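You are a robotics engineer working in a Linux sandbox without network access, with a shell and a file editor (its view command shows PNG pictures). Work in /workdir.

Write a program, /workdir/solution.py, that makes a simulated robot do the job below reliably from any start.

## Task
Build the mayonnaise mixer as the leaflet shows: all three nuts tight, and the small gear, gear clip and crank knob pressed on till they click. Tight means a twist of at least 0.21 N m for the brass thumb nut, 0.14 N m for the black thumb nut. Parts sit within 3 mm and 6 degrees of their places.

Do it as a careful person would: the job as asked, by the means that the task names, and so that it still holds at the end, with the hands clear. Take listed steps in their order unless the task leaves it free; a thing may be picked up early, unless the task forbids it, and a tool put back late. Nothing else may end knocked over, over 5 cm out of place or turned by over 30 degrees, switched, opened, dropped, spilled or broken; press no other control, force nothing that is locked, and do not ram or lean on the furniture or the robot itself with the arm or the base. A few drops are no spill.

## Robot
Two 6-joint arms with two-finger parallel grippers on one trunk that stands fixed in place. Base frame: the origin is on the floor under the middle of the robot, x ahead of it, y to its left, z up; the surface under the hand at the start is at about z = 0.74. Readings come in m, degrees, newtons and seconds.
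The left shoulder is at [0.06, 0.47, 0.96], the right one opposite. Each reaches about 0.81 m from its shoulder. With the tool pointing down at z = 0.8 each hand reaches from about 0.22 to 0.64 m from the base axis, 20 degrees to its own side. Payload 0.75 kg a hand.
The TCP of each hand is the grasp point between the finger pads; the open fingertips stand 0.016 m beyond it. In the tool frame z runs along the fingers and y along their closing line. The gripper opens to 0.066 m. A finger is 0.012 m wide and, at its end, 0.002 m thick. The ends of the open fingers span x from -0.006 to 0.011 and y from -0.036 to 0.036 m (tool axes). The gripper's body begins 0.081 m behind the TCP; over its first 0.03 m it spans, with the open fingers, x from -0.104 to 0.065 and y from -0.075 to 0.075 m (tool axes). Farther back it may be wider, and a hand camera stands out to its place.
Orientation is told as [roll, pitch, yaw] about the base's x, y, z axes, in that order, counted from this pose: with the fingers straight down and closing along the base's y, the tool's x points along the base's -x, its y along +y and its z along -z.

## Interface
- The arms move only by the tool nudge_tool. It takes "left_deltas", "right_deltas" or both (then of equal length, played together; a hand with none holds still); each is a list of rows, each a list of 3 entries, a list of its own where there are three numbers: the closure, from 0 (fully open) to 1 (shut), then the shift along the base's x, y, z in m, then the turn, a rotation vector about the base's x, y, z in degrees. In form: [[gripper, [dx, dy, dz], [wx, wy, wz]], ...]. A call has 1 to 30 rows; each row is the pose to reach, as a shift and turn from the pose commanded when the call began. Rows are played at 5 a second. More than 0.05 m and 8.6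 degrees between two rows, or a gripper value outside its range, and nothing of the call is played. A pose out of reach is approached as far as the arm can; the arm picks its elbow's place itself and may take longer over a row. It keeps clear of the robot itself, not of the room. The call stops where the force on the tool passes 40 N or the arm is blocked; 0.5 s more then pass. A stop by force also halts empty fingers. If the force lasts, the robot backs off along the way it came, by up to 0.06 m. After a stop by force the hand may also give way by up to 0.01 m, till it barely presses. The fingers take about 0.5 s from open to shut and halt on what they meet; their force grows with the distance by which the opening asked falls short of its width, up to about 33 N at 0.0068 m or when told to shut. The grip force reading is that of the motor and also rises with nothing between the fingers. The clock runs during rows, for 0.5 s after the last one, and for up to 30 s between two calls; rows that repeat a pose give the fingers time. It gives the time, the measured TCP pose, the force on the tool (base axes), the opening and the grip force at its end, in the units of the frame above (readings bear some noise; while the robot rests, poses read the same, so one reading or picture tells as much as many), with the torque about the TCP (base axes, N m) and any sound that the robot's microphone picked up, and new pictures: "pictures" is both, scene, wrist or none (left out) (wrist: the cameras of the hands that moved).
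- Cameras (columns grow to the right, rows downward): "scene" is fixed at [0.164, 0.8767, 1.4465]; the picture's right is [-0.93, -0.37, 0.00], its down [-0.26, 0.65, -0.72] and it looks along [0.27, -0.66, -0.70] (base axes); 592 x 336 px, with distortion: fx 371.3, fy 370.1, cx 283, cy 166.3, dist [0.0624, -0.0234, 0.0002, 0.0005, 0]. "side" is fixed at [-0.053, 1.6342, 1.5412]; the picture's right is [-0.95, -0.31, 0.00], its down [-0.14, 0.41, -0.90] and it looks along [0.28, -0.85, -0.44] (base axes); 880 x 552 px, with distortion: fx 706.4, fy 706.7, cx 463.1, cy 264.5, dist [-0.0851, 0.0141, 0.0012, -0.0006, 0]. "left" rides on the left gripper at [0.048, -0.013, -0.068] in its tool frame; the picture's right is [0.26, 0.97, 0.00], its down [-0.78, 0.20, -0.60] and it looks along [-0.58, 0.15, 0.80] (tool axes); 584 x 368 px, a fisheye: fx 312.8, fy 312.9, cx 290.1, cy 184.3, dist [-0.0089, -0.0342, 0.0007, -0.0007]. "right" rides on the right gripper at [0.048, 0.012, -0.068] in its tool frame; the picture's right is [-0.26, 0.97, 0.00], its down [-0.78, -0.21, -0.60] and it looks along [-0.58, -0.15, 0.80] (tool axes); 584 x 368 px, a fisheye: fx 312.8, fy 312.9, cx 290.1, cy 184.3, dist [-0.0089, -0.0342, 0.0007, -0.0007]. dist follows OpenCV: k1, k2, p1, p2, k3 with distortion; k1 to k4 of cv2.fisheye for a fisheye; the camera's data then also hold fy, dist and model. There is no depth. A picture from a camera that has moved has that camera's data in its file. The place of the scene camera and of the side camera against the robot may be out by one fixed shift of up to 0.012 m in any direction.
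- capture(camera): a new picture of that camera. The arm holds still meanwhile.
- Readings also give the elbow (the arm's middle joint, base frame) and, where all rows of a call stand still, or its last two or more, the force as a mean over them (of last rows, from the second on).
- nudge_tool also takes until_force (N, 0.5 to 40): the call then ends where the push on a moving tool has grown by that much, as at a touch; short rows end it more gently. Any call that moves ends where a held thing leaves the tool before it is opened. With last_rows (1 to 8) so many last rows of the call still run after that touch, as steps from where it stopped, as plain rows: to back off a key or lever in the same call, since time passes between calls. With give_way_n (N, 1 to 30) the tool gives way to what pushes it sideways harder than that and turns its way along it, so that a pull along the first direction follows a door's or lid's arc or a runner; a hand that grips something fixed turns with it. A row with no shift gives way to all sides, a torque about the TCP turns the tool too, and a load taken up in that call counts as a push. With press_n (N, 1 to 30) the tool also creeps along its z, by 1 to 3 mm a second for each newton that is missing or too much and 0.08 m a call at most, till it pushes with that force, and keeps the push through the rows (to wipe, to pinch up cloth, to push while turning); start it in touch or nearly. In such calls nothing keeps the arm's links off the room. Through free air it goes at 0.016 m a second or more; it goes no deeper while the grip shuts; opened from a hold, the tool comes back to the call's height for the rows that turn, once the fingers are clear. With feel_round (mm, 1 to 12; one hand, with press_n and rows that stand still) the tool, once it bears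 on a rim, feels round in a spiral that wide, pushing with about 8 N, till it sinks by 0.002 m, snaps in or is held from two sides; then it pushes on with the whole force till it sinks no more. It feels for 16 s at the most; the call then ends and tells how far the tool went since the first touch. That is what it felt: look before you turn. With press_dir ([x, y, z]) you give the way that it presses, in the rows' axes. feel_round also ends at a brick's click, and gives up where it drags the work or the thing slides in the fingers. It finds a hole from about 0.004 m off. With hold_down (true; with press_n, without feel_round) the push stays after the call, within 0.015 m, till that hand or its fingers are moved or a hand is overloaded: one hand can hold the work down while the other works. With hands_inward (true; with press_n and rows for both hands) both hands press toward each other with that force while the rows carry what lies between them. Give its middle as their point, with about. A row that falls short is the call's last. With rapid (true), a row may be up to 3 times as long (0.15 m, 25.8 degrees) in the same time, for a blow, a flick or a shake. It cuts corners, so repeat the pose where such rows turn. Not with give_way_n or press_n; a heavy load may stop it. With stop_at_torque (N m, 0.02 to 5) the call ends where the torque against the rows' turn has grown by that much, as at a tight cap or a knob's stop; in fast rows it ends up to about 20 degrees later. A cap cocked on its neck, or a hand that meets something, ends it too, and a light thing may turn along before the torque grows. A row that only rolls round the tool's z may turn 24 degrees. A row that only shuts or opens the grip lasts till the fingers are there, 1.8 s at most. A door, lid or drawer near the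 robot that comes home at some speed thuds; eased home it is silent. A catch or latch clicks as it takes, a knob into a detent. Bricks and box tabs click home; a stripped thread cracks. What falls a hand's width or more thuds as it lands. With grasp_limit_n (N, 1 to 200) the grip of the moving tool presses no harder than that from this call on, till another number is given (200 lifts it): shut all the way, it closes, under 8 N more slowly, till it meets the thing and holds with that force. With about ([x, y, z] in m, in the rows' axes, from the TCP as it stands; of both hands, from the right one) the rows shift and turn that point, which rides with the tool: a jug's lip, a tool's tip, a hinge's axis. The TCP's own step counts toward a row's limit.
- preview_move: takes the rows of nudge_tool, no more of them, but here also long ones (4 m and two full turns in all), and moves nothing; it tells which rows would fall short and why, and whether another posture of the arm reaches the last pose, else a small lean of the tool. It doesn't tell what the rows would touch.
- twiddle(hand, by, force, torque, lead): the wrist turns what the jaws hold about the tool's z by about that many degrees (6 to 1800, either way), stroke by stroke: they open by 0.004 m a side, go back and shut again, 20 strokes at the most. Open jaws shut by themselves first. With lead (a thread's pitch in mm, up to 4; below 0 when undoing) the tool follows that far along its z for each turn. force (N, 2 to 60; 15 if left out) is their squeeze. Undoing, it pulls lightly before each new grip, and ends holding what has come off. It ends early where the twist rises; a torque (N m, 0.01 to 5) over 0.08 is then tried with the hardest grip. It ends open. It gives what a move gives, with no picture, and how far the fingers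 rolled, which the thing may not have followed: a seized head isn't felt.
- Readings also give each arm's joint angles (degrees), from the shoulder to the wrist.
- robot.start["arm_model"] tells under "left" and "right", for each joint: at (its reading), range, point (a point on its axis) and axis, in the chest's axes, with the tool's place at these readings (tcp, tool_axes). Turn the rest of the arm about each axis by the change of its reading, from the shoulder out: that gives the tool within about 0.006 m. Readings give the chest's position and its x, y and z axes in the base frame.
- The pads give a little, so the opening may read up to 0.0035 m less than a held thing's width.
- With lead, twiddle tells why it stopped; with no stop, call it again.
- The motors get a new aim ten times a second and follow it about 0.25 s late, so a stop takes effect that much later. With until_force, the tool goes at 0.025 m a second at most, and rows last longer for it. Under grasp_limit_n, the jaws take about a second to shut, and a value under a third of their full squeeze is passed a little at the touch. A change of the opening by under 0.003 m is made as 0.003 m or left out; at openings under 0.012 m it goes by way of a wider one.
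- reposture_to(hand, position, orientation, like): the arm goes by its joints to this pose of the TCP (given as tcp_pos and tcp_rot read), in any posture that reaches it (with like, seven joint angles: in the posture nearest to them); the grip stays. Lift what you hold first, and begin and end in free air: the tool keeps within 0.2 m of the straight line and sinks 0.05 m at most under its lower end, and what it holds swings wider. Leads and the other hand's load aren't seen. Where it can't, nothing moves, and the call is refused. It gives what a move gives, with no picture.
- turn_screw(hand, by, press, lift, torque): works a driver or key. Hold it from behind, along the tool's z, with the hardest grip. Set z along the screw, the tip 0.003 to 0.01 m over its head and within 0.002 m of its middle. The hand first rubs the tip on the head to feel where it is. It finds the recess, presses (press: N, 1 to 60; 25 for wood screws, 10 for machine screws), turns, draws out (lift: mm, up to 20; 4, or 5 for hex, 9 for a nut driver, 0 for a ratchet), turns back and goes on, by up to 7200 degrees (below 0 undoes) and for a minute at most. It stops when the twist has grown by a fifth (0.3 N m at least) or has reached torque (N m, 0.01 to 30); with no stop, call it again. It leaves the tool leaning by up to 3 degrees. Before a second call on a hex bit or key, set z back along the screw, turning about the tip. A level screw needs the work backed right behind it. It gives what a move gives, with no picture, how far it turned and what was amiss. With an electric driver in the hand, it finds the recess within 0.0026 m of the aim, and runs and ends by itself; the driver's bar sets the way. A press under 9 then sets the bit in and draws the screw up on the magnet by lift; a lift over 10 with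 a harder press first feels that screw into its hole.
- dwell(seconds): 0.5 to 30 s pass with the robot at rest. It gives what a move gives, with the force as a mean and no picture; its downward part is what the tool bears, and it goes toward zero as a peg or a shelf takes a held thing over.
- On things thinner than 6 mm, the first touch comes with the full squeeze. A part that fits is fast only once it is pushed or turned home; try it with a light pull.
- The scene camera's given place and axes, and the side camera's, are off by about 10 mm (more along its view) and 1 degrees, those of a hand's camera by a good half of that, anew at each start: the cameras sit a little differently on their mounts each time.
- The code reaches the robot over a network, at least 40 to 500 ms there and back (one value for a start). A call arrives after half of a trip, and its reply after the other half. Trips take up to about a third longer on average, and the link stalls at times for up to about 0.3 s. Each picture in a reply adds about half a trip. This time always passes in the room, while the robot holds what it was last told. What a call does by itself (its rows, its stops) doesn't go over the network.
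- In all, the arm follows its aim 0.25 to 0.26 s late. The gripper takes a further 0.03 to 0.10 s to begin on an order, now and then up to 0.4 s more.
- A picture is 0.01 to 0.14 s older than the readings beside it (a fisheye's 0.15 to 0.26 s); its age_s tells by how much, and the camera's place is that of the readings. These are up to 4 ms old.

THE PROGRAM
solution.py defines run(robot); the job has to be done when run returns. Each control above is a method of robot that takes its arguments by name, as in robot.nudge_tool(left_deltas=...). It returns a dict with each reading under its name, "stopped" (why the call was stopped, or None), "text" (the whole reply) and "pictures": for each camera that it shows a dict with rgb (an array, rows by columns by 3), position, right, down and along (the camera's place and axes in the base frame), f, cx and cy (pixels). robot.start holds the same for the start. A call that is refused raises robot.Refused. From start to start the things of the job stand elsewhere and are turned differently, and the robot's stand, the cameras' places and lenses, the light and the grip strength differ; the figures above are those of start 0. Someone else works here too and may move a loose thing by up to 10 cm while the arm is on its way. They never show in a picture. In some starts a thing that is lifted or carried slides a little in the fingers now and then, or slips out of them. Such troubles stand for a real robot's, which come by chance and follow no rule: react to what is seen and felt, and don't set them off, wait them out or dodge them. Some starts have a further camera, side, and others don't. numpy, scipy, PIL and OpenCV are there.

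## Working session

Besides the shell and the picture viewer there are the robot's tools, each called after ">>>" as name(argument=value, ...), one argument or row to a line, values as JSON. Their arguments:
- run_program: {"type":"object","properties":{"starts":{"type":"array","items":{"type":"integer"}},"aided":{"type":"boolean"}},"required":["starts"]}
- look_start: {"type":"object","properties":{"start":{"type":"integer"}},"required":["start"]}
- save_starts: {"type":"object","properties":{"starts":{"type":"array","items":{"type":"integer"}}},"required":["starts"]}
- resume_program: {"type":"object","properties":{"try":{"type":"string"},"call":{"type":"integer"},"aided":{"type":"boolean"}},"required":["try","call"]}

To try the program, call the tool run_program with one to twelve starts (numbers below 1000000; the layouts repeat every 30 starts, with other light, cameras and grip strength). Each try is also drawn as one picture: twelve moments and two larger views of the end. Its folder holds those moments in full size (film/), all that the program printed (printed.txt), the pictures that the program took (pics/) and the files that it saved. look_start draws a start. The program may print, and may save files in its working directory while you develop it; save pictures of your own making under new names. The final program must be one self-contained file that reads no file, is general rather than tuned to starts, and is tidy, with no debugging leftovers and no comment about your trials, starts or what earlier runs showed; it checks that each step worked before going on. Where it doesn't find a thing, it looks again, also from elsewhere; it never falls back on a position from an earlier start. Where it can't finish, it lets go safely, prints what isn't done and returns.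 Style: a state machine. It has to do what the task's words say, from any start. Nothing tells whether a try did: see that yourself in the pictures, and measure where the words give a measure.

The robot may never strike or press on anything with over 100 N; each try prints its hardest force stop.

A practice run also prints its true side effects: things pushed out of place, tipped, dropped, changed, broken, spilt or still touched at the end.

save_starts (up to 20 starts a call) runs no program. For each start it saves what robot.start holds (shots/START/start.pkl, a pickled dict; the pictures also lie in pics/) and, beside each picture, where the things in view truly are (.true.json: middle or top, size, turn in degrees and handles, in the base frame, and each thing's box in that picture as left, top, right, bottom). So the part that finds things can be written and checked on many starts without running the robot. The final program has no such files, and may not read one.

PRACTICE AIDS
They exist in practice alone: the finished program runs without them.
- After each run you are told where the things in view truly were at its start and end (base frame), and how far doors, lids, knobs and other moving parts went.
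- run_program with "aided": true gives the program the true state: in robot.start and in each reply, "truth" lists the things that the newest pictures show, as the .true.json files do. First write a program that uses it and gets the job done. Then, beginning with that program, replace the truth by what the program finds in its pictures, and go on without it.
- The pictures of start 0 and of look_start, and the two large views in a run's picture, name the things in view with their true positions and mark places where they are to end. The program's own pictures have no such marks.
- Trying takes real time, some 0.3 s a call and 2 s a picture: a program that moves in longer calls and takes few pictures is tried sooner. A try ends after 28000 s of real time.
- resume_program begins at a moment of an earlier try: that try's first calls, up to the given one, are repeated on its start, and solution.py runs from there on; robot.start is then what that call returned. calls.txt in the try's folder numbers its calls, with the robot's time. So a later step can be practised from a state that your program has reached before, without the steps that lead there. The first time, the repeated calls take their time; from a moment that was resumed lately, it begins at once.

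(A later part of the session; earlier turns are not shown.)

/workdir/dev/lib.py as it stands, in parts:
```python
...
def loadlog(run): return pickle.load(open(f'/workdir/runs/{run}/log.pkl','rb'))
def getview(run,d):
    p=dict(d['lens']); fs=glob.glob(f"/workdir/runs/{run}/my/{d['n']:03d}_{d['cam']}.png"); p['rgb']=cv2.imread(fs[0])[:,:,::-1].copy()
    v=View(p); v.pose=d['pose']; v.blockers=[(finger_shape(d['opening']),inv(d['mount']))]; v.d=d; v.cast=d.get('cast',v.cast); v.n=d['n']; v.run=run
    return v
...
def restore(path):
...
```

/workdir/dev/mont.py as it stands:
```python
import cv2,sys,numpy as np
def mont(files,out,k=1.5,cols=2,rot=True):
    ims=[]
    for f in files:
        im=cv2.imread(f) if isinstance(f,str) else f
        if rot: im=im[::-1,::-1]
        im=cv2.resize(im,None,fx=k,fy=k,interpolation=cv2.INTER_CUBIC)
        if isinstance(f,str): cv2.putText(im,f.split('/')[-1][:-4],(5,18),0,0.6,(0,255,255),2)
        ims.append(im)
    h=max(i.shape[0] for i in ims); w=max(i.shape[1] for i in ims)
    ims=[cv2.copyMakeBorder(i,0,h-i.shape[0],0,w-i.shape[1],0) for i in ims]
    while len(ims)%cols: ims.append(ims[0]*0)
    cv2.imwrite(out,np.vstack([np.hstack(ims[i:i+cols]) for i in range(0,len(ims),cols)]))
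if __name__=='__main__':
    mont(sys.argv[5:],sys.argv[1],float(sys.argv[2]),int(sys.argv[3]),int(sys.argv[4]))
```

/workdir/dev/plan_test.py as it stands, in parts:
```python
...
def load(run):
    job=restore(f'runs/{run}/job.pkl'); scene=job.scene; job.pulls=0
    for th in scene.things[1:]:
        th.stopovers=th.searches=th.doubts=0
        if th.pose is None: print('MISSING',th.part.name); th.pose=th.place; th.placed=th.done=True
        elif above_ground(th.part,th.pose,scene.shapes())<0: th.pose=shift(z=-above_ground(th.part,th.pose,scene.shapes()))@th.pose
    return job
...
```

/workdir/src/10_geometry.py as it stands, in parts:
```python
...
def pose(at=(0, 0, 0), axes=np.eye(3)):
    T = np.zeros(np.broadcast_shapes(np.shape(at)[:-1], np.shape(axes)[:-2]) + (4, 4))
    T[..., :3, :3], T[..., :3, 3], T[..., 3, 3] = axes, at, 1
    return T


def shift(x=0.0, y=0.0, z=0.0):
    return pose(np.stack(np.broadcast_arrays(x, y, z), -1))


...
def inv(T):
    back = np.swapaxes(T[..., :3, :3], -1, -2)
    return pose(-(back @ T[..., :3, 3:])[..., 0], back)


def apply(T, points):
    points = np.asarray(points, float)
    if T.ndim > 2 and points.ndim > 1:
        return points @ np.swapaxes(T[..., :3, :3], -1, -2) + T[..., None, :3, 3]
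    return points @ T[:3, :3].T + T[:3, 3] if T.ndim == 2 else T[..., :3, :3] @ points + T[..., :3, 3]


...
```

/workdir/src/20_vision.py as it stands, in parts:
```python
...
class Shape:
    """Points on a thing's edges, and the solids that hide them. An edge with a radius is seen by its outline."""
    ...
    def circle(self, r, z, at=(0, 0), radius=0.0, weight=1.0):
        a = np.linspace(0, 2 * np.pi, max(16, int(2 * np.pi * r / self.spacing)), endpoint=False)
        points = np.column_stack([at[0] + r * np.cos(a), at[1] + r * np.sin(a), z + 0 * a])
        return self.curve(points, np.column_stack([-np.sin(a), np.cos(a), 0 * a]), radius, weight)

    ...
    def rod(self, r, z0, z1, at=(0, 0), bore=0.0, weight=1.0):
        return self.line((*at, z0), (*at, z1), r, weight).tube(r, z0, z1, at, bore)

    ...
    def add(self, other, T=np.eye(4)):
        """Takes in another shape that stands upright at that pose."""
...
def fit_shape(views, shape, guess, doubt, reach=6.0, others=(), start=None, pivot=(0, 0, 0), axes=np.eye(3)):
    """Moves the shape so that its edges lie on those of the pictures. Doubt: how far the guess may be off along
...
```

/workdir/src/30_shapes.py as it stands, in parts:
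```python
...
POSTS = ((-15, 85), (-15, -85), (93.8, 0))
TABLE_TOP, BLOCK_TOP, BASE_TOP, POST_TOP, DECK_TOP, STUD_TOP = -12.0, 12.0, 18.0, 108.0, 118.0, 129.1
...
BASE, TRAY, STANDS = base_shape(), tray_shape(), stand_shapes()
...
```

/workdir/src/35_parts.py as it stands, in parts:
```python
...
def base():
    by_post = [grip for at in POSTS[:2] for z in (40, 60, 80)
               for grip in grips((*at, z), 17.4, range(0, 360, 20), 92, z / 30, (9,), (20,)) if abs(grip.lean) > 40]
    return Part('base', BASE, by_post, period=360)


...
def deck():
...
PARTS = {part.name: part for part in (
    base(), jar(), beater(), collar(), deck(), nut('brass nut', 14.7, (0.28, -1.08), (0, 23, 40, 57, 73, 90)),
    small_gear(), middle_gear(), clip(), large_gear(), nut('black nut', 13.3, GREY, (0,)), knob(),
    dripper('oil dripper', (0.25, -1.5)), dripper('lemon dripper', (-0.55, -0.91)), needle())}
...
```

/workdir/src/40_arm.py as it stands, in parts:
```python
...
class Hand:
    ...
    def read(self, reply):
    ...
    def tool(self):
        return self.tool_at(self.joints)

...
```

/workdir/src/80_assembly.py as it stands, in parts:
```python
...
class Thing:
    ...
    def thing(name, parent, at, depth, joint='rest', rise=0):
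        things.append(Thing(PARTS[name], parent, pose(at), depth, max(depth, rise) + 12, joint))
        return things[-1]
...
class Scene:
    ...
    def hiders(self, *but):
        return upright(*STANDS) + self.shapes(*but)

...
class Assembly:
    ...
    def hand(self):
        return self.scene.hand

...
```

```bash
cd /workdir; cat src/50_planning.py; sed -n '/^BASE/,$p' src/30_shapes.py | head -40;  sed -n '/^def base_shape/,/^def /p;/    def add/,/    def /p' src/30_shapes.py
```

```text
# ----------------------------------------------------------------------------
# Planning: clearance, ways through free air, and places to look from.
# ----------------------------------------------------------------------------
GAZE = unit([0, -0.24, 1])    # where a thing is best seen in a hand camera: just beyond the fingertips
STANDOFF = 42.0    # how far behind its grip the tool takes a last look
LIFT = 32.0    # how far a part is lifted off its ground


class Trouble(Exception):
    """A step can't be done the way it was tried."""


def distances(points, obstacles, far):
    """How far each point is from the (shape, pose) obstacles, up to a limit."""
    free = np.full(len(points), float(far))
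    x, y, z = points.T.copy()
    for shape, T in obstacles if len(points) else ():
        skin = apply(T, shape.skin)
        low, high = skin.min(0) - far, skin.max(0) + far
        near = np.flatnonzero((z < high[2]) & (y > low[1]) & (y < high[1]) & (x > low[0]) & (x < high[0]))
        if len(near):
            free[near] = np.minimum(free[near], shape.distance(apply(inv(T), points[near])))
    return free


def clearance(poses, points, obstacles, far=60.0):
    """For each pose of the points: how far they stay from the obstacles, beyond the room that they need."""
    free = distances(apply(poses, points[:, :3]).reshape(-1, 3), obstacles, far)
    return (free.reshape(len(poses), len(points)) - points[:, 3]).min(1)


def moving_points(hand):
    points = gripper_points(max(hand.opening, FULL_OPENING * (1 - hand.closure)))
    if hand.load:
        points = np.vstack([points, np.pad(apply(hand.load[1], hand.load[0].skin), ((0, 0), (0, 1)))])
    return points


def routes(hand, q):
    """Ways to a posture as lists of postures, the plainest first: in ever higher arches, and then with runs along
    the tool at the ends."""
    ends = np.array([hand.joints, q])
    for runs in ((0, 0), (0, 60), (60, 0), (60, 60), (110, 110)):
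        begin, end = backed = np.where(np.array(runs)[:, None], hand.joints_for(hand.tool_at(ends) @ shift(z=-np.array(runs))), ends)
        if not any(runs) or np.abs(backed - ends).max() < 60 and hand.margin(backed).min() > min(hand.margin(ends).min() - 1, 0):
            for rise in (0, 6, 12, 20, 30, 42):
                arch = [a + 0.04 * (b - a) - (0, rise, 0, 0, 0, 0) for a, b in ((begin, end), (end, begin)) if rise]
                yield [begin] * bool(runs[0]) + arch + [end] * bool(runs[1]) + [q]


def travel(hand, q, obstacles, room=20.0, **options):
    """Goes to a posture through free air."""
    points, best = moving_points(hand), (-np.inf,)
    for k, corners in enumerate(routes(hand, q)):
        fine = np.concatenate([np.linspace(a, b, 2 + int(np.abs(b - a).max() / 2.5)) for a, b in zip([hand.joints] + corners, corners)])
        poses = hand.tool_at(fine)
        free = clearance(poses, points, obstacles)
        need = np.minimum.reduce([np.full(len(fine), room)] + [
            free[end] - 2 + 0.25 * np.linalg.norm(poses[:, :3, 3] - poses[end, :3, 3], axis=1) for end in (0, -1)])
        best = max(best, (min((free - need).min(), 0) - 0.1 * k, free.min() - min(free[0], free[-1], 0), corners), key=lambda way: way[0])
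        if best[0] > -0.1 * (k + 1):
            break
    note('route', k, best[0], best[1], free[0], free[-1]) if k > 5 else 0
    if best[1] < -6:
        raise Trouble(f'there is no free way for the {hand.name} arm')
    reply = hand.swing_through(best[2], **options)
    if reply['stopped'] or hand.fell_short:
        raise Trouble(f'the {hand.name} arm did not get through ({reply["stopped"] or "out of reach"})')
    return reply


def lookouts(hand, point, distance, obstacles, room=15.0):
    """The postures from which the hand's camera sees the point: joints, and the direction from point to camera."""
    way, lean, roll = grid(np.arange(0, 360, 30), np.arange(5, 66, 10), np.arange(0, 360, 20))
    frames = pose(point) @ spin(2, way) @ spin(1, lean) @ shift(z=distance)
    tools = frames @ spin(2, roll) @ swing(GAZE, -Z) @ inv(hand.mount)
    q = hand.joints_for(tools)
    ok = hand.margin(q) > 3
    ok[ok] = clearance(tools[ok], moving_points(hand), obstacles) > room
    return q[ok], frames[ok, :3, 2]


def effort(hand, q, begin=None):
    """About the seconds that it takes to get to each posture."""
    return np.linalg.norm((q - (hand.joints if begin is None else begin)) * (1.3, 1.3, 1, 0.8, 0.8, 0.8), axis=-1) / 37


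def look_from(hand, q, obstacles):
    travel(hand, q, obstacles, rest=2, pictures='wrist')
    return hand.view()


def access(hand, tools, opening, rise, obstacles, care=1.0):
    """For each tool pose, what it costs to come and go there: with open fingers along the tool, and from above.
    A stretched arm moves less exactly, which counts as much as the care."""
    stations = np.stack([tools @ shift(z=-back) for back in (0, 10, 24, STANDOFF)] + [shift(z=rise) @ tools], 1)
    q = hand.joints_for(stations)
    spare = hand.margin(q).min(1)
    cost = np.where((spare > 0) & (np.ptp(q, axis=1).max(1) < 50), 3 / (2 + np.abs(spare)), np.inf)
    points, free = gripper_points(opening), np.full(len(tools), np.inf)
    for k in range(4):
        ok = np.isfinite(cost)
        free[ok] = np.minimum(free[ok], clearance(stations[ok, k], points, obstacles, 14.0) - 0.5 * k)
        cost[free < 0.3] = np.inf
    stretch = (np.maximum(70 - q[:, 0, 2], 0) / 26) ** 2
    return cost + 3 / (0.7 + np.clip(free, 0, 4)) + (q[:, 0, 3] / 150) ** 2 + (q[:, 0, 5] / 300) ** 2 + care * stretch


def grip_costs(hand, grips, poses, rise, obstacles, care=1.0):
    """The cost of access for each grip (rows) with the part at each pose (columns)."""
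    tools = poses @ np.array([grip.pose for grip in grips])[:, None]
    openings = np.array([grip.opening for grip in grips])
    costs = np.zeros(tools.shape[:2])
    for opening in set(openings):
        rows = openings == opening
        costs[rows] = access(hand, tools[rows].reshape(-1, 4, 4), opening, rise, obstacles, care).reshape(-1, len(poses))
    return costs


@dataclass
class Hold:
    """A hand's grip on a part, and the pose of the part that suits it best out of several."""
    cost: float
    hand: Hand
    grip: Grip
    pose: np.ndarray


def holds(hands, part, poses, rise, obstacles, care=1.0, extra=0.0):
    """A hold for each hand and grip."""
    return [Hold(grip.cost / 2 + row.min(), hand, grip, poses[row.argmin()]) for hand in hands
            for grip, row in zip(part.grips, grip_costs(hand, part.grips, poses, rise, obstacles, care) + extra)]


def choice_of(options):
    """The best holds, no two of them with the same hand and lean."""
    kept = {}
    for hold in sorted(options, key=lambda hold: hold.cost):
        if np.isfinite(hold.cost):
            kept.setdefault((hold.hand, hold.grip.lean), hold)
    return list(kept.values())[:14]


def resting_poses(part, tilt, things):
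    """Poses at that tilt on free spots of the tray. Those of one row differ only by a turn about the part's axis."""
    spots = np.column_stack(grid(np.arange(-155, 120, 12), np.arange(-380, 381, 12), [8]))
    reach = np.linalg.norm(apply(spin(1, tilt), part.shape.skin - part.middle)[:, :2], axis=1).max()
    spots = spots[(distances(spots, things, reach + 20) > reach + 12) & (off_tray(spots) < -reach - 3)] * (1, 1, 0)
    lying = spin(1, tilt) @ pose(-part.middle)
    lying = shift(z=-apply(lying, part.shape.skin)[:, 2].min()) @ lying
    ways, twins = (np.arange(0, 360, 30), (0, 180)) if tilt else ([0], np.arange(0, 360, 15))
    return (pose(spots[::1 + len(spots) // 36])[:, None] @ spin(2, ways) @ lying).reshape(-1, 1, 4, 4) @ spin(2, twins)


def plan_stopover(part, takes, gives, things, obstacles):
    """Where to put the part down so that it can be taken anew for one of the holds that give it to its place:
    the cost in all, the hold that takes it now, and its pose there."""
    def costs_at(poses, hold):
        costs = grip_costs(hold.hand, [hold.grip], poses.reshape(-1, 4, 4), LIFT, obstacles, 0.5)
        return hold.cost + hold.grip.cost / 2 + costs.reshape(poses.shape[:2])
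    best, takes = (np.inf, None, None), choice_of(takes)
    for tilt in part.rests:
        poses = resting_poses(part, tilt, things)
        if len(poses) and takes and (tilt <= 90 or best[1] is None):
            onward = np.min([costs_at(poses, hold).min(1) for hold in choice_of(gives)] + [np.full(len(poses), 30)], 0)
            costs = np.array([costs_at(poses, hold) for hold in takes]) + onward[:, None]
            k, row, twin = np.unravel_index(costs.argmin(), costs.shape)
            best = min(best, (costs.min(), takes[k], poses[row, twin]), key=lambda plan: plan[0])
    return best


BASE, TRAY, STANDS = base_shape(), tray_shape(), stand_shapes()
FIXTURE = tray_shape().add(BASE)
SURFACES = Shape().box(-900, 600, -1200, 1200, -200, TABLE_TOP), Shape().box(-170, 130, -400, 400, -200, 0)
ROBOT_PLATE = Shape().box(-300, 172, -610, 610, 600, 845)    # in the robot's frame
# The room that the hands keep out of till they have seen what is in it.
ROOM_FOR_PARTS = Shape().box(-230, 200, -700, 750, 0, 110)
ROOM_FOR_LEAFLET = Shape().hull([(x, y, z) for x, z in ((190, -12), (270, 270), (400, 270), (400, -12)) for y in (-330, 330)])


def base_shape():
    s = Shape(4.0).outline([(-74, -104.2), (114.2, -104.2), (114.2, 104.2), (-74, 104.2)], 16.6)
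    s.box(-74, 114.2, -104.2, 104.2, 0, 16.6).tube(60.3, 16, 22.5, bore=56.9)
    s.spacing = 2.5
    s.circle(56.9, 22.5, weight=0.5).circle(60.3, 22.5, weight=0.5).circle(56.9, 17, weight=0.5).circle(60.3, 17, weight=0.5)
    s.spacing = 1.5
    for at in POSTS:
        s.rod(8.7, BASE_TOP, POST_TOP, at, weight=0.5).circle(8.7, POST_TOP, at)
    for at in POSTS[:2]:
        s.rod(3.75, POST_TOP, STUD_TOP - 1, at).circle(3.05, STUD_TOP, at, weight=0.5)
    return s


def tray_shape():
```

```bash
cd /workdir; grep -A14 "STATE carry_part brass" runs/026_start65/log.txt | cut -c1-170 | head -34; sed -n '/^def fit_shape/,/^def edge_maps/p' src/20_vision.py; sed -n '/    def add/,/    def contour/p' src/20_vision.py; cat dev/harness.py | head -70
```

```text
[146 471s cpu134] STATE carry_part brass nut
[148 477s cpu134] in hand 0.64 143 28.9 [-0.2  -0.07  0.69 -0.32 -0.36  0.21]
[148 477s cpu134] parent 0.78 31 [-0.21 -0.75  0.13 -0.08  0.37  0.04]
[148 477s cpu134] STATE fit_part brass nut
[150 480s cpu134] aimed [-0.48  0.06 13.81  0.87  0.47 -0.03]
[151 482s cpu134] entering 0 -2.03 [ 0.96 -0.76]
[152 483s cpu134] entering 2 -3.52 [0.17 0.27]
[152 483s cpu134] STATE start_nut brass nut
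[152 483s cpu134] first stroke -310 95 45.0 7.58
[156 489s cpu134] STATE check_part brass nut
[158 494s cpu135] mixer 0.85 1046 [ 0.1  -1.22 -0.48  0.    0.19 -0.04] base [0. 0.] 0.0
[158 494s cpu135] CHECK brass nut 0.81 368 [0.56 0.93 6.25] 1.25 TRUE [-15  85 133] z [125 140] tilt 0
[158 494s cpu135] STATE reach_for_nut brass nut
[158 494s cpu135] strokes right -36 110 [62.09 85.07 63.85]
[159 499s cpu135] nut 0.68 [-0.39 -1.59  0.39  0.16  0.45 -0.  ]
--
[269 777s cpu138] STATE carry_part brass nut
[271 784s cpu138] in hand 0.48 146 28.9 [ 0.08  0.21 -0.5   0.11  1.41 -0.03]
[271 784s cpu138] parent 0.71 167 [ 1.71  1.01  1.3  -0.18 -0.05  0.72]
[271 784s cpu138] STATE fit_part brass nut
[272 785s cpu138] aimed [ 0.04  0.01 14.34 -0.87  0.75  0.03]
[273 787s cpu138] entering 0 -2.54 [-1.   -0.56]
[273 787s cpu138] STATE start_nut brass nut
[273 787s cpu138] first stroke -195 330 165.0 8.56
[277 796s cpu138] STATE check_part brass nut
[279 801s cpu138] mixer 0.94 826 [-1.49  0.06 -0.31  0.06  0.25  0.28] base [-1.89 -0.75] 1.48
[279 801s cpu138] CHECK brass nut 0.7 368 [-0.45 -0.18  5.18] 0.97 TRUE [-15 -85 132] z [125 140] tilt 0
[279 801s cpu138] STATE reach_for_nut brass nut
[279 801s cpu139] strokes right 0 330 [81.21 80.27 81.22]
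[281 813s cpu139] nut 0.71 [ 0.54  1.3  -0.12 -0.02  0.52 -0.  ]
[282 816s cpu139] STATE turn_nut brass nut
def fit_shape(views, shape, guess, doubt, reach=6.0, others=(), start=None, pivot=(0, 0, 0), axes=np.eye(3)):
    """Moves the shape so that its edges lie on those of the pictures. Doubt: how far the guess may be off along
    and about the given axes of its own; reach: how far, in pixels, the start may be off. Where there are several pictures,
    each may slide a little, as its camera's place isn't known exactly."""
    T = guess if start is None else start
    others = in_the_way(views, shape, T, others)
    pivot = np.asarray(pivot, float)
    slack = [(len(views) > 1) * 0.7 * view.focal[0] / norm(view.pose[:3, 3] - T[:3, 3]) for view in views]
    prior = np.diag(1 / np.square(np.r_[doubt, np.repeat(slack, 2)] + 1e-3))
    prior[:6, :6] = np.kron(np.eye(2), axes) @ prior[:6, :6] @ np.kron(np.eye(2), axes.T)
    slides = np.zeros((len(views), 2))
    result = Fit(T, 0.0, 0, np.linalg.inv(prior)[:6, :6])
    for width in sorted({reach, *(w for w in (8.0, 4.0, 2.5, 2.0) if w < reach)}, reverse=True):
        rows = []
        for k, view in enumerate(views):
            index, points, pixels, normals = seen_edges(view, shape, T, others)
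            if len(index) >= 8:
                rate = ((view.project(apply(T, points + 0.01 * np.eye(3)[:, None])) - pixels) * normals).sum(2).T / 0.01
                slopes = np.column_stack([rate, np.radians(np.cross(points - pivot, rate)), np.kron(np.eye(len(views))[k], normals)])
                rows.append((*edges_across(view, pixels + slides[k], normals, np.ceil(width + 1)), slopes,
                             shape.edges[index, 7] * min(1.0, 150 / len(index))))
        if not rows:
            return result
        offsets, clear, slopes, weights = (np.concatenate(column) for column in zip(*rows))
        off = inv(guess) @ T
        so_far = np.r_[apply(off, pivot) - pivot, turn_of(off), slides.ravel()]
        step = np.zeros(len(prior))
        for sigma in np.geomspace(width / 2, max(width / 4.5, 0.45), 5):
            miss = offsets - (slopes @ step)[:, None]
            likely = clear * np.exp(-0.5 * (miss / sigma) ** 2)
            total = likely.sum(1)
            trust = weights / (total + 0.25) / sigma ** 2
            normal = (slopes * (trust * total)[:, None]).T @ slopes + prior
            step += np.linalg.solve(normal, slopes.T @ (trust * (likely * miss).sum(1)) - prior @ (so_far + step))
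        T, slides = nudged(T, step[:6], pivot), slides + step[6:].reshape(-1, 2)
        found = (np.minimum(1.6 * clear, 1) * np.exp(-0.5 * ((offsets - (slopes @ step)[:, None]) / 0.8) ** 2)).max(1)
        result = Fit(T, float(found @ weights / weights.sum()), len(weights), np.linalg.inv(normal)[:6, :6])
    return result


def edge_maps(view):
    def add(self, other, T=np.eye(4)):
        """Takes in another shape that stands upright at that pose."""
        R = T[:3, :3]
        self.edges = np.vstack([self.edges, np.column_stack([apply(T, other.edges[:, :3]), other.edges[:, 3:6] @ R.T, other.edges[:, 6:]])])
        self.skin = np.vstack([self.skin, apply(T, other.skin)])
        for x, y, z0, z1, *rest in other.tubes:
            foot = apply(T, (x, y, z0))
            self.tubes.append((*foot, foot[2] + z1 - z0, *rest))
        self.hulls += [planes @ inv(T) for planes in other.hulls]
        return self

    def contour(self, eye):


# ---- DEV HARNESS ----
import pickle as _pk, time as _tm, traceback as _tb, sys as _sys, types as _ty, os as _os
class Logged:
    def __init__(s,robot,n=0):
        s._r=robot; s.start=robot.start; s.Refused=robot.Refused; s.n=n; s.calls=[]; s.views=[]; s.t=robot.start.get('t',0); s.truth={}; s.seen(robot.start)
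    def seen(s,rep):
        for name in {t['name'] for t in rep.get('truth',[])}: s.truth[name]=[t for t in rep['truth'] if t['name']==name]
    def __getattr__(s,name):
        def f(**kw):
            rep=getattr(s._r,name)(**kw); s.n+=1; s.t=rep.get('t',s.t); s.seen(rep)
            s.calls.append(dict(n=s.n,name=name,kw=kw,rep={k:v for k,v in rep.items() if k!='pictures'}))
            for c,p in rep.get('pictures',{}).items(): p['n']=s.n; p['cam']=c; _os.makedirs('my',exist_ok=True); cv2.imwrite(f'my/{s.n:03d}_{c}.png',p['rgb'][:,:,::-1],[cv2.IMWRITE_PNG_COMPRESSION,1])
            return rep
        return f
LOG=None; _logf=None
def note(*a):
    global _logf
    if _logf is None: _logf=open('log.txt','a')
    np.set_printoptions(precision=2,suppress=True,linewidth=200)
    print(f'[{LOG.n} {LOG.t:.0f}s cpu{_tm.process_time():.0f}]' if LOG else '',*[round(float(x),2) if isinstance(x,(float,np.floating)) else x for x in a],file=_logf,flush=True)
def brief(r): return {k:(v[:70] if isinstance(v,str) else v) for k,v in r.items() if k not in('text','truth','pictures','t') and v is not None and not k.startswith(('left_','right_','chest','stopped in')) and 'joints allow' not in k}
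_view0=Hand.view
def _view(self):
    v=_view0(self); picture=self.reply['pictures'][self.name]; v.n=picture.get('n')
    LOG.views.append(dict(n=v.n,cam=self.name,pose=v.pose,mount=self.mount,opening=self.opening,reading=self.reading,cast=self.cast,tag=getattr(LOG,'__dict__').get('tag'),load=self.load and ([n for n,p in PARTS.items() if p.shape is self.load[0]][0],self.load[1]),lens={k:x for k,x in picture.items() if k!='rgb'}))
    return v
Hand.view=_view
TRUE={'jar':'mixer jar','collar':'splash collar','deck':'gear deck','brass nut':'brass thumb nut','black nut':'black thumb nut','clip':'gear clip','knob':'crank knob','needle':'drip needle'}
def truth_of(job,thing,at=None):
    ts=LOG.truth.get(TRUE.get(thing.part.name,thing.part.name),[])
    if not ts: return ''
    O=np.mean([h.shoulder-h.errors[:3] for h in job.scene.hands],0); O=np.array([round((O[0]-15)/50)*50+15,round((O[1]+2)/50)*50-2,752.])
    at=thing.middle if at is None else at
    t=min(ts,key=lambda t:norm(np.array(t['centre'])*1000-O-at))
    return f"TRUE {(np.array(t['centre'])*1000-O).round().astype(int)} z {(np.array(t['foot_top_z'])*1000-752).round().astype(int)} tilt {t['tilt']}"
class _P(_pk.Pickler):
    def persistent_id(s,o):
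        if isinstance(o,Logged): return ('robot',)
        if isinstance(o,type) and globals().get(o.__name__) is o and o.__module__==Hand.__module__: return ('g',o.__name__)
        if 'Part' in globals() and isinstance(o,Part): return ('part',o.name)
        if isinstance(o,Shape):
            for n,p in PARTS.items():
                if p.shape is o: return ('shape',n)
            for n in ('BASE','ROOM_FOR_PARTS','ROOM_FOR_LEAFLET'):
                if o is globals()[n]: return ('g',n)
            if o is LEAFLET.shape: return ('leaflet',)
        if isinstance(o,dict) and 'pictures' in o: return ('reply',_pk.dumps({k:v for k,v in o.items() if k!='pictures'}))
        if isinstance(o,View): return ('none',)
class _U(_pk.Unpickler):
    def persistent_load(s,p):
        return LOG if p[0]=='robot' else LEAFLET.shape if p[0]=='leaflet' else globals()[p[1]] if p[0]=='g' else PARTS[p[1]] if p[0]=='part' else PARTS[p[1]].shape if p[0]=='shape' else _pk.loads(p[1]) if p[0]=='reply' else None
def checkpoint(state,label=''):
    _os.makedirs('ck',exist_ok=True); LOG.tag=(label,state[0].scene.things.index(state[0].step))
    with open(f'ck/{LOG.n}.pkl','wb') as f: _P(f).dump(state)
    if LOG.n-getattr(checkpoint,'n',0)>60: flush(); checkpoint.n=LOG.n
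def restore(path):
    with open(path,'rb') as f: return _U(f).load()
def flush():
    with open('log.pkl','wb') as f: _pk.dump(dict(calls=LOG.calls,views=LOG.views),f)
def begin(robot):
    if 'RESUME' in globals():
        job,state=restore(f'{RESUME[0]}/ck/{RESUME[1]}.pkl'); job.step.setbacks=min(job.step.setbacks,3)
        for a,b in zip(job.scene.things,kit()): a.seat,a.depth,a.joint,a.rise=b.seat,b.depth,b.joint,b.rise
        return job,getattr(job,'choose_part' if state=='finish' else state)
    job=Assembly(robot); return job,job.get_ready
def run(robot):
    global LOG,RESUME
    if 'RESUMES' in globals() and robot.start['t']>0:
```

```bash
cd /workdir; export OMP_NUM_THREADS=1 OPENBLAS_NUM_THREADS=1; cat > dev/t2.py <<'EOF'
exec(open('/workdir/dev/lib.py').read())
import re
VERBOSE=False
S=Shape(1.5)
for at in POSTS[:2]: S.rod(3.75,POST_TOP+10,STUD_TOP-1,at).circle(3.05,STUD_TOP,at,weight=0.5)
BOTH=Shape().add(PARTS['deck'].shape).add(S,shift(z=-POST_TOP))
rows=[]
for run in sorted(os.listdir('runs')):
    if run[:3] not in('024','026') or not os.path.exists(f'runs/{run}/log.pkl'): continue
    L=open(f'runs/{run}/log.txt').read().split('\n'); views=None
    for i,l in enumerate(L):
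        if 'STATE fit_part brass' not in l: continue
        n=int(l[1:].split()[0]); nxt=[m for m in L[i+1:i+9] if 'STATE' in m][0]
        if 'start_nut' not in nxt: continue
        n2=int(nxt[1:].split()[0])
        try: j1=restore(f'runs/{run}/ck/{n}.pkl')[0]; j2=restore(f'runs/{run}/ck/{n2}.pkl')[0]
        except Exception as e: print(run,e); continue
        views=views or {d['n']:d for d in loadlog(run)['views']}
        if n not in views: continue
        v=getview(run,views[n]); h=j1.hand; v.blockers.append((h.load[0],inv(h.mount)@h.load[1]))
        at=(j2.hand.tool@j2.hand.load[1])[:3,3]-7.5*Z; sc=j1.scene; goal=j1.thing.place; out=[goal[:3,3]-at]
        for shape,T,oth,dz in ((BASE,sc.base.pose,sc.hiders(sc.base),1),(BASE,sc.base.pose,sc.hiders(sc.base),.2),(PARTS['deck'].shape,sc.deck.pose,sc.hiders(sc.deck),.2),(BOTH,sc.deck.pose,sc.hiders(sc.deck,sc.base),.2),(BOTH,sc.deck.pose,sc.hiders(sc.deck,sc.base),1)):
            f=fit_shape([v],shape,T,[1,1,dz,.3,.3,.3],6,oth,pivot=apply(inv(T),goal[:3,3])); out.append(((f.pose@inv(T)@goal) if f.score>.35 else goal)[:3,3]-at)
        rows.append(out); print(run,n,*[o.round(1) for o in out])
R=np.array(rows); print('mean',*R.mean(0).round(2)); print('rms xy',np.sqrt((R[...,:2]**2).sum(-1).mean(0)),'sd z',R[...,2].std(0),'median |z|',np.median(abs(R[...,2]),0))
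EOF
python3 dev/t2.py
```

```text
024_start50 139 [-2.9 -0.4 -0. ] [-0.5  0.2 -0.7] [-0.6 -0.1 -0.1] [-2.3 -1.4  0.2] [-2.3 -1.4  0.2] [-2.4 -1.3  0.6]
024_start50 233 [-0.5  0.3  0.1] [ 0.8 -0.8 -0.3] [ 0.8 -0.6  0.1] [-0.2  0.   0.3] [-0.2  0.   0.3] [-0.3 -0.   0.5]
024_start51 156 [-0.5 -0.1  0.5] [-0.7 -0.5 -0.1] [-1.1 -0.7  0.5] [-0.1 -0.8  0.4] [-0.1 -0.8  0.4] [-0.1 -0.8  0.3]
024_start51 239 [-0.6 -0.   0.4] [-0.4 -0.4  0.3] [-0.4 -0.4  0.4] [-0.6 -0.7  0.4] [-0.6 -0.7  0.4] [-0.6 -0.7  0.5]
024_start54 136 [-0.5 -0.1  0.5] [-1.5  0.1 -1.4] [-1.7  0.   0.4] [-3.7 -1.1 -0.2] [-3.5 -1.1 -0.3] [-3.  -1.1 -0.8]
024_start54 261 [ 1.  -1.   0.3] [-0.6 -0.6 -1.2] [ 0.1 -0.1  0.1] [-1.2 -0.5  0.1] [-1.2 -0.5  0.2] [-1.1 -0.4  0. ]
024_start58 163 [-0.5  0.3 -1.3] [-0.1 -0.1 -0.6] [ 0.   0.1 -1.2] [-0.6  0.3 -1.1] [-0.6  0.3 -1.1] [-0.6  0.3 -1. ]
024_start58 235 [-1.8  0.1 -0.6] [-1.5 -0.2  1. ] [-2.8 -0.9 -0.4] [-2.4  0.3 -0.7] [-2.4  0.3 -0.7] [-2.4  0.3 -0.7]
024_start59 154 [ 0.8 -0.  -0.9] [ 0.6  0.4 -0.2] [ 0.4  0.7 -0.8] [ 0.7 -0.6 -0.4] [ 0.7 -0.6 -0.4] [ 0.7 -0.6  0.2]
024_start59 275 [-0.8 -0.7  0.1] [ 1.7 -0.3  0.6] [ 1.7 -0.5  0.2] [-0.4 -0.2  0.5] [-0.4 -0.2  0.5] [-0.5 -0.4  1.2]
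024_start60 160 [1.5 1.4 0.6] [ 0.6  0.3 -0.5] [1.1 1.  0.7] [ 0.1 -0.1 -0.2] [ 0.1 -0.1 -0.2] [ 0.2  0.  -0.4]
024_start60 348 [-1.5  1.   0.8] [ 0.3 -0.  -1.1] [1.2 0.6 0.5] [-1.4 -0.5  0.6] [-1.3 -0.5  0.6] [-1.3 -0.5  0.3]
024_start61 144 [-1.3 -0.2 -0.8] [-1.3 -0.6 -0.3] [-0.8 -0.2 -0.8] [-1.1 -1.4 -0. ] [-1.1 -1.3 -0. ] [-1.3 -1.5  0.3]
024_start61 275 [-1.8  1.3 -1.4] [0.1 0.8 0. ] [-0.   0.4 -1.2] [-1.   1.5 -1.2] [-1.   1.5 -1.2] [-1.1  1.4 -0.8]
024_start62 180 [-0.6 -0.5  0.9] [ 1.3 -0.3  0.6] [ 1.3 -0.3  0.9] [-0.6  0.1  0.9] [-0.6  0.1  0.9] [-0.6  0.1  0.9]
024_start63 137 [ 0.3  0.4 -0.2] [-0.3 -0.3  0.1] [-0.  -0.1 -0.2] [-0.4 -0.4 -0. ] [-0.4 -0.4 -0. ] [-0.5 -0.4  0.1]
024_start63 240 [-0.7  0.2  0.7] [2.1 0.  0.3] [2.  0.2 0.7] [-0.4  0.4  0.7] [-0.4  0.4  0.7] [-0.4  0.4  0.7]
024_start67 139 [ 0.3 -1.3  0.4] [ 0.  -0.6  1.1] [ 0.1 -0.7  0.7] [ 0.4 -0.4  0.3] [ 0.4 -0.4  0.4] [ 0.4 -0.4  0.3]
024_start67 351 [-0.2  2.3  0.9] [ 0.5  0.3 -0.9] [1.4 0.8 0.6] [-0.5  0.7  0.9] [-0.5  0.7  0.9] [-0.5  0.7  0.8]
024_start85 139 [ 0.4  1.1 -0.3] [ 0.5  0.5 -0.1] [ 0.6  0.6 -0.2] [0.  0.1 0. ] [0.  0.1 0. ] [-0.   0.   0.1]
024_start85 239 [-0.6 -0.2  0.3] [ 0.2 -0.1 -0.9] [0.5 0.2 0.1] [-1.1 -0.9  0.4] [-1.1 -0.9  0.4] [-1.2 -0.9  0.5]
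024_start87 139 [0.1 1.  0. ] [-0.3  0.4 -0.2] [-0.4  0.4  0. ] [-0.4  0.3 -0.5] [-0.4  0.3 -0.5] [-0.7  0.2 -1.5]
024_start87 221 [-0.8 -0.2  1.9] [-0.3 -0.6 -0.1] [-0.1 -0.5  1.6] [-1.4 -1.6  1.3] [-1.4 -1.6  1.4] [-1.3 -1.4  1. ]
026_start64 144 [-0.   0.3 -0.5] [-0.2 -0.2 -0.7] [-0.3 -0.3 -0.5] [-0.9 -0.2 -0.4] [-0.9 -0.2 -0.4] [-0.9 -0.2 -0.3]
026_start64 301 [ 0.4 -0.5  0. ] [ 1.2 -0.5  1.2] [ 1.3 -1.2  0.1] [-0.5 -0.6 -0. ] [-0.5 -0.6 -0. ] [-0.5 -0.6 -0. ]
026_start65 148 [ 0.   0.5 -0.2] [-0.2 -0.3 -0.1] [-0.1 -0.2 -0.2] [ 0.3 -1.  -0.5] [ 0.2 -0.9 -0.5] [ 0.3 -0.9 -0.6]
026_start65 271 [-0.7 -0.4 -2.4] [ 1.   0.6 -1.1] [ 0.9  0.3 -2.2] [-1.1  0.1 -2.4] [-1.1  0.1 -2.4] [-1.1  0.1 -2.5]
026_start66 146 [ 0.5  0.5 -0.1] [-0.5 -0.3 -0.5] [-0.  -0.  -0.1] [ 0.5 -0.1  0.4] [ 0.4 -0.1  0.4] [ 0.2 -0.1  0.9]
026_start66 283 [ 0.2 -0.2 -0.6] [-0.7  0.1 -1.2] [-0.7  0.1 -0.7] [-0.1  0.  -0.3] [-0.1  0.1 -0.3] [-0.2 -0.   0.1]
026_start68 417 [1.5 0.8 4.2] [1.5 0.8 4.2] [1.5 0.8 4.2] [1.5 0.8 4.2] [1.5 0.8 4.2] [1.5 0.8 4.2]
026_start69 136 [ 0.5  0.7 -0.1] [ 0.2 -0.3 -0.6] [ 0.1 -0.4 -0.1] [-0.3 -0.7 -0.2] [-0.3 -0.7 -0.2] [-0.3 -0.7 -0.2]
026_start69 210 [-0.2 -0.4 -0.9] [ 0.2 -0.3 -0.2] [ 0.1 -0.4 -0.8] [-0.1 -0.6 -0.9] [-0.1 -0.6 -0.9] [-0.1 -0.6 -1. ]
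026_start70 153 [ 0.5  0.7 -0.9] [ 0.2  0.4 -0.9] [ 0.1  0.4 -0.9] [ 0.2  0.9 -1.1] [ 0.2  0.9 -1.1] [ 0.3  0.9 -1.2]
026_start70 272 [ 1.2  0.5 -2.7] [ 1.2  0.4 -0.5] [ 1.   0.4 -2.5] [ 1.   0.9 -2.8] [ 1.   0.9 -2.8] [ 1.   1.  -2.9]
026_start70 299 [-0.  -0.  -0.1] [-0.1  1.2 -0.6] [ 0.2  1.5 -0.1] [ 0.3  0.2 -0.2] [ 0.3  0.2 -0.2] [ 0.3  0.2 -0.4]
026_start71 128 [0.7 0.5 0.6] [-0.4 -0.   0.2] [-0.7 -0.5  0.6] [ 0.4 -0.   0.3] [ 0.3 -0.   0.3] [0.4 0.  0.3]
026_start71 215 [ 0.1 -0.6  0.3] [ 0.2 -0.5 -0.5] [ 0.7 -0.2  0.2] [ 0.5 -0.3  0.5] [ 0.5 -0.3  0.5] [ 0.4 -0.3  0.6]
026_start72 195 [0.8 0.2 0.8] [ 0.1 -0.   0.2] [-0.7 -0.4  0.7] [-0.9 -0.3  0.7] [-0.9 -0.3  0.7] [-0.9 -0.3  0.7]
026_start72 340 [ 1.  -0.7  0.3] [ 1.6 -0.5  1.1] [ 1.8 -0.9  0.4] [0.2 0.1 0.3] [0.2 0.1 0.3] [0.2 0.1 0.3]
026_start73 144 [ 0.9  0.5 -2.1] [-0.7  1.1 -1.3] [-0.1  0.7 -1.9] [ 0.   0.1 -2.1] [ 0.1  0.1 -2.1] [ 0.1  0.2 -2. ]
026_start73 290 [-0.1  0.8  0.4] [0.7 0.  0.7] [ 0.7 -0.   0.5] [-0.7  0.8  0.3] [-0.7  0.8  0.3] [-0.7  0.8  0. ]
026_start74 145 [0.9 0.9 0.5] [ 0.8  0.6 -0.4] [1.6 0.4 0.3] [-0.1 -0.7  0.4] [-0.1 -0.7  0.4] [-0.1 -0.6  0.3]
026_start74 230 [-0.4  0.1 -0.3] [ 0.2  0.2 -1.4] [ 0.1  0.7 -0.5] [ 0.  -0.1 -0.2] [ 0.  -0.1 -0.2] [-0.  -0.1 -0.2]
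026_start76 135 [-0.   0.3 -0.4] [ 0.2  0.1 -0.3] [ 0.2  0.1 -0.4] [-0.9 -0.9 -0. ] [-0.9 -0.9 -0. ] [-0.8 -0.8  0.7]
026_start76 272 [ 3.  11.  -3.2] [ 1.3  8.3 -0.6] [ 1.3  8.9 -3.2] [-1.2  8.5 -3.3] [-1.2  8.5 -3.3] [-1.1  8.6 -3.8]
026_start81 207 [ 0.6 -0.   0.1] [ 0.6 -0.   0.1] [ 0.6 -0.   0.1] [-0.3 -1.   0.1] [-0.3 -1.   0.1] [-0.3 -1.   0.1]
026_start81 292 [ 0.1  0.1 -0.3] [ 0.  -0.2 -0.3] [ 0.1 -0.3 -0.3] [ 0.4 -0.4 -0.1] [ 0.4 -0.4 -0.1] [ 0.3 -0.4  0. ]
mean [ 0.    0.43 -0.09] [ 0.2   0.18 -0.17] [ 0.27  0.2  -0.1 ] [-0.44 -0.02 -0.1 ] [-0.43 -0.03 -0.1 ] [-0.43 -0.02 -0.08]
rms xy [2.   1.53 1.71 1.73 1.72 1.71] sd z [1.16 0.93 1.1  1.12 1.12 1.2 ] median |z| [0.51 0.56 0.48 0.39 0.38 0.55]
```

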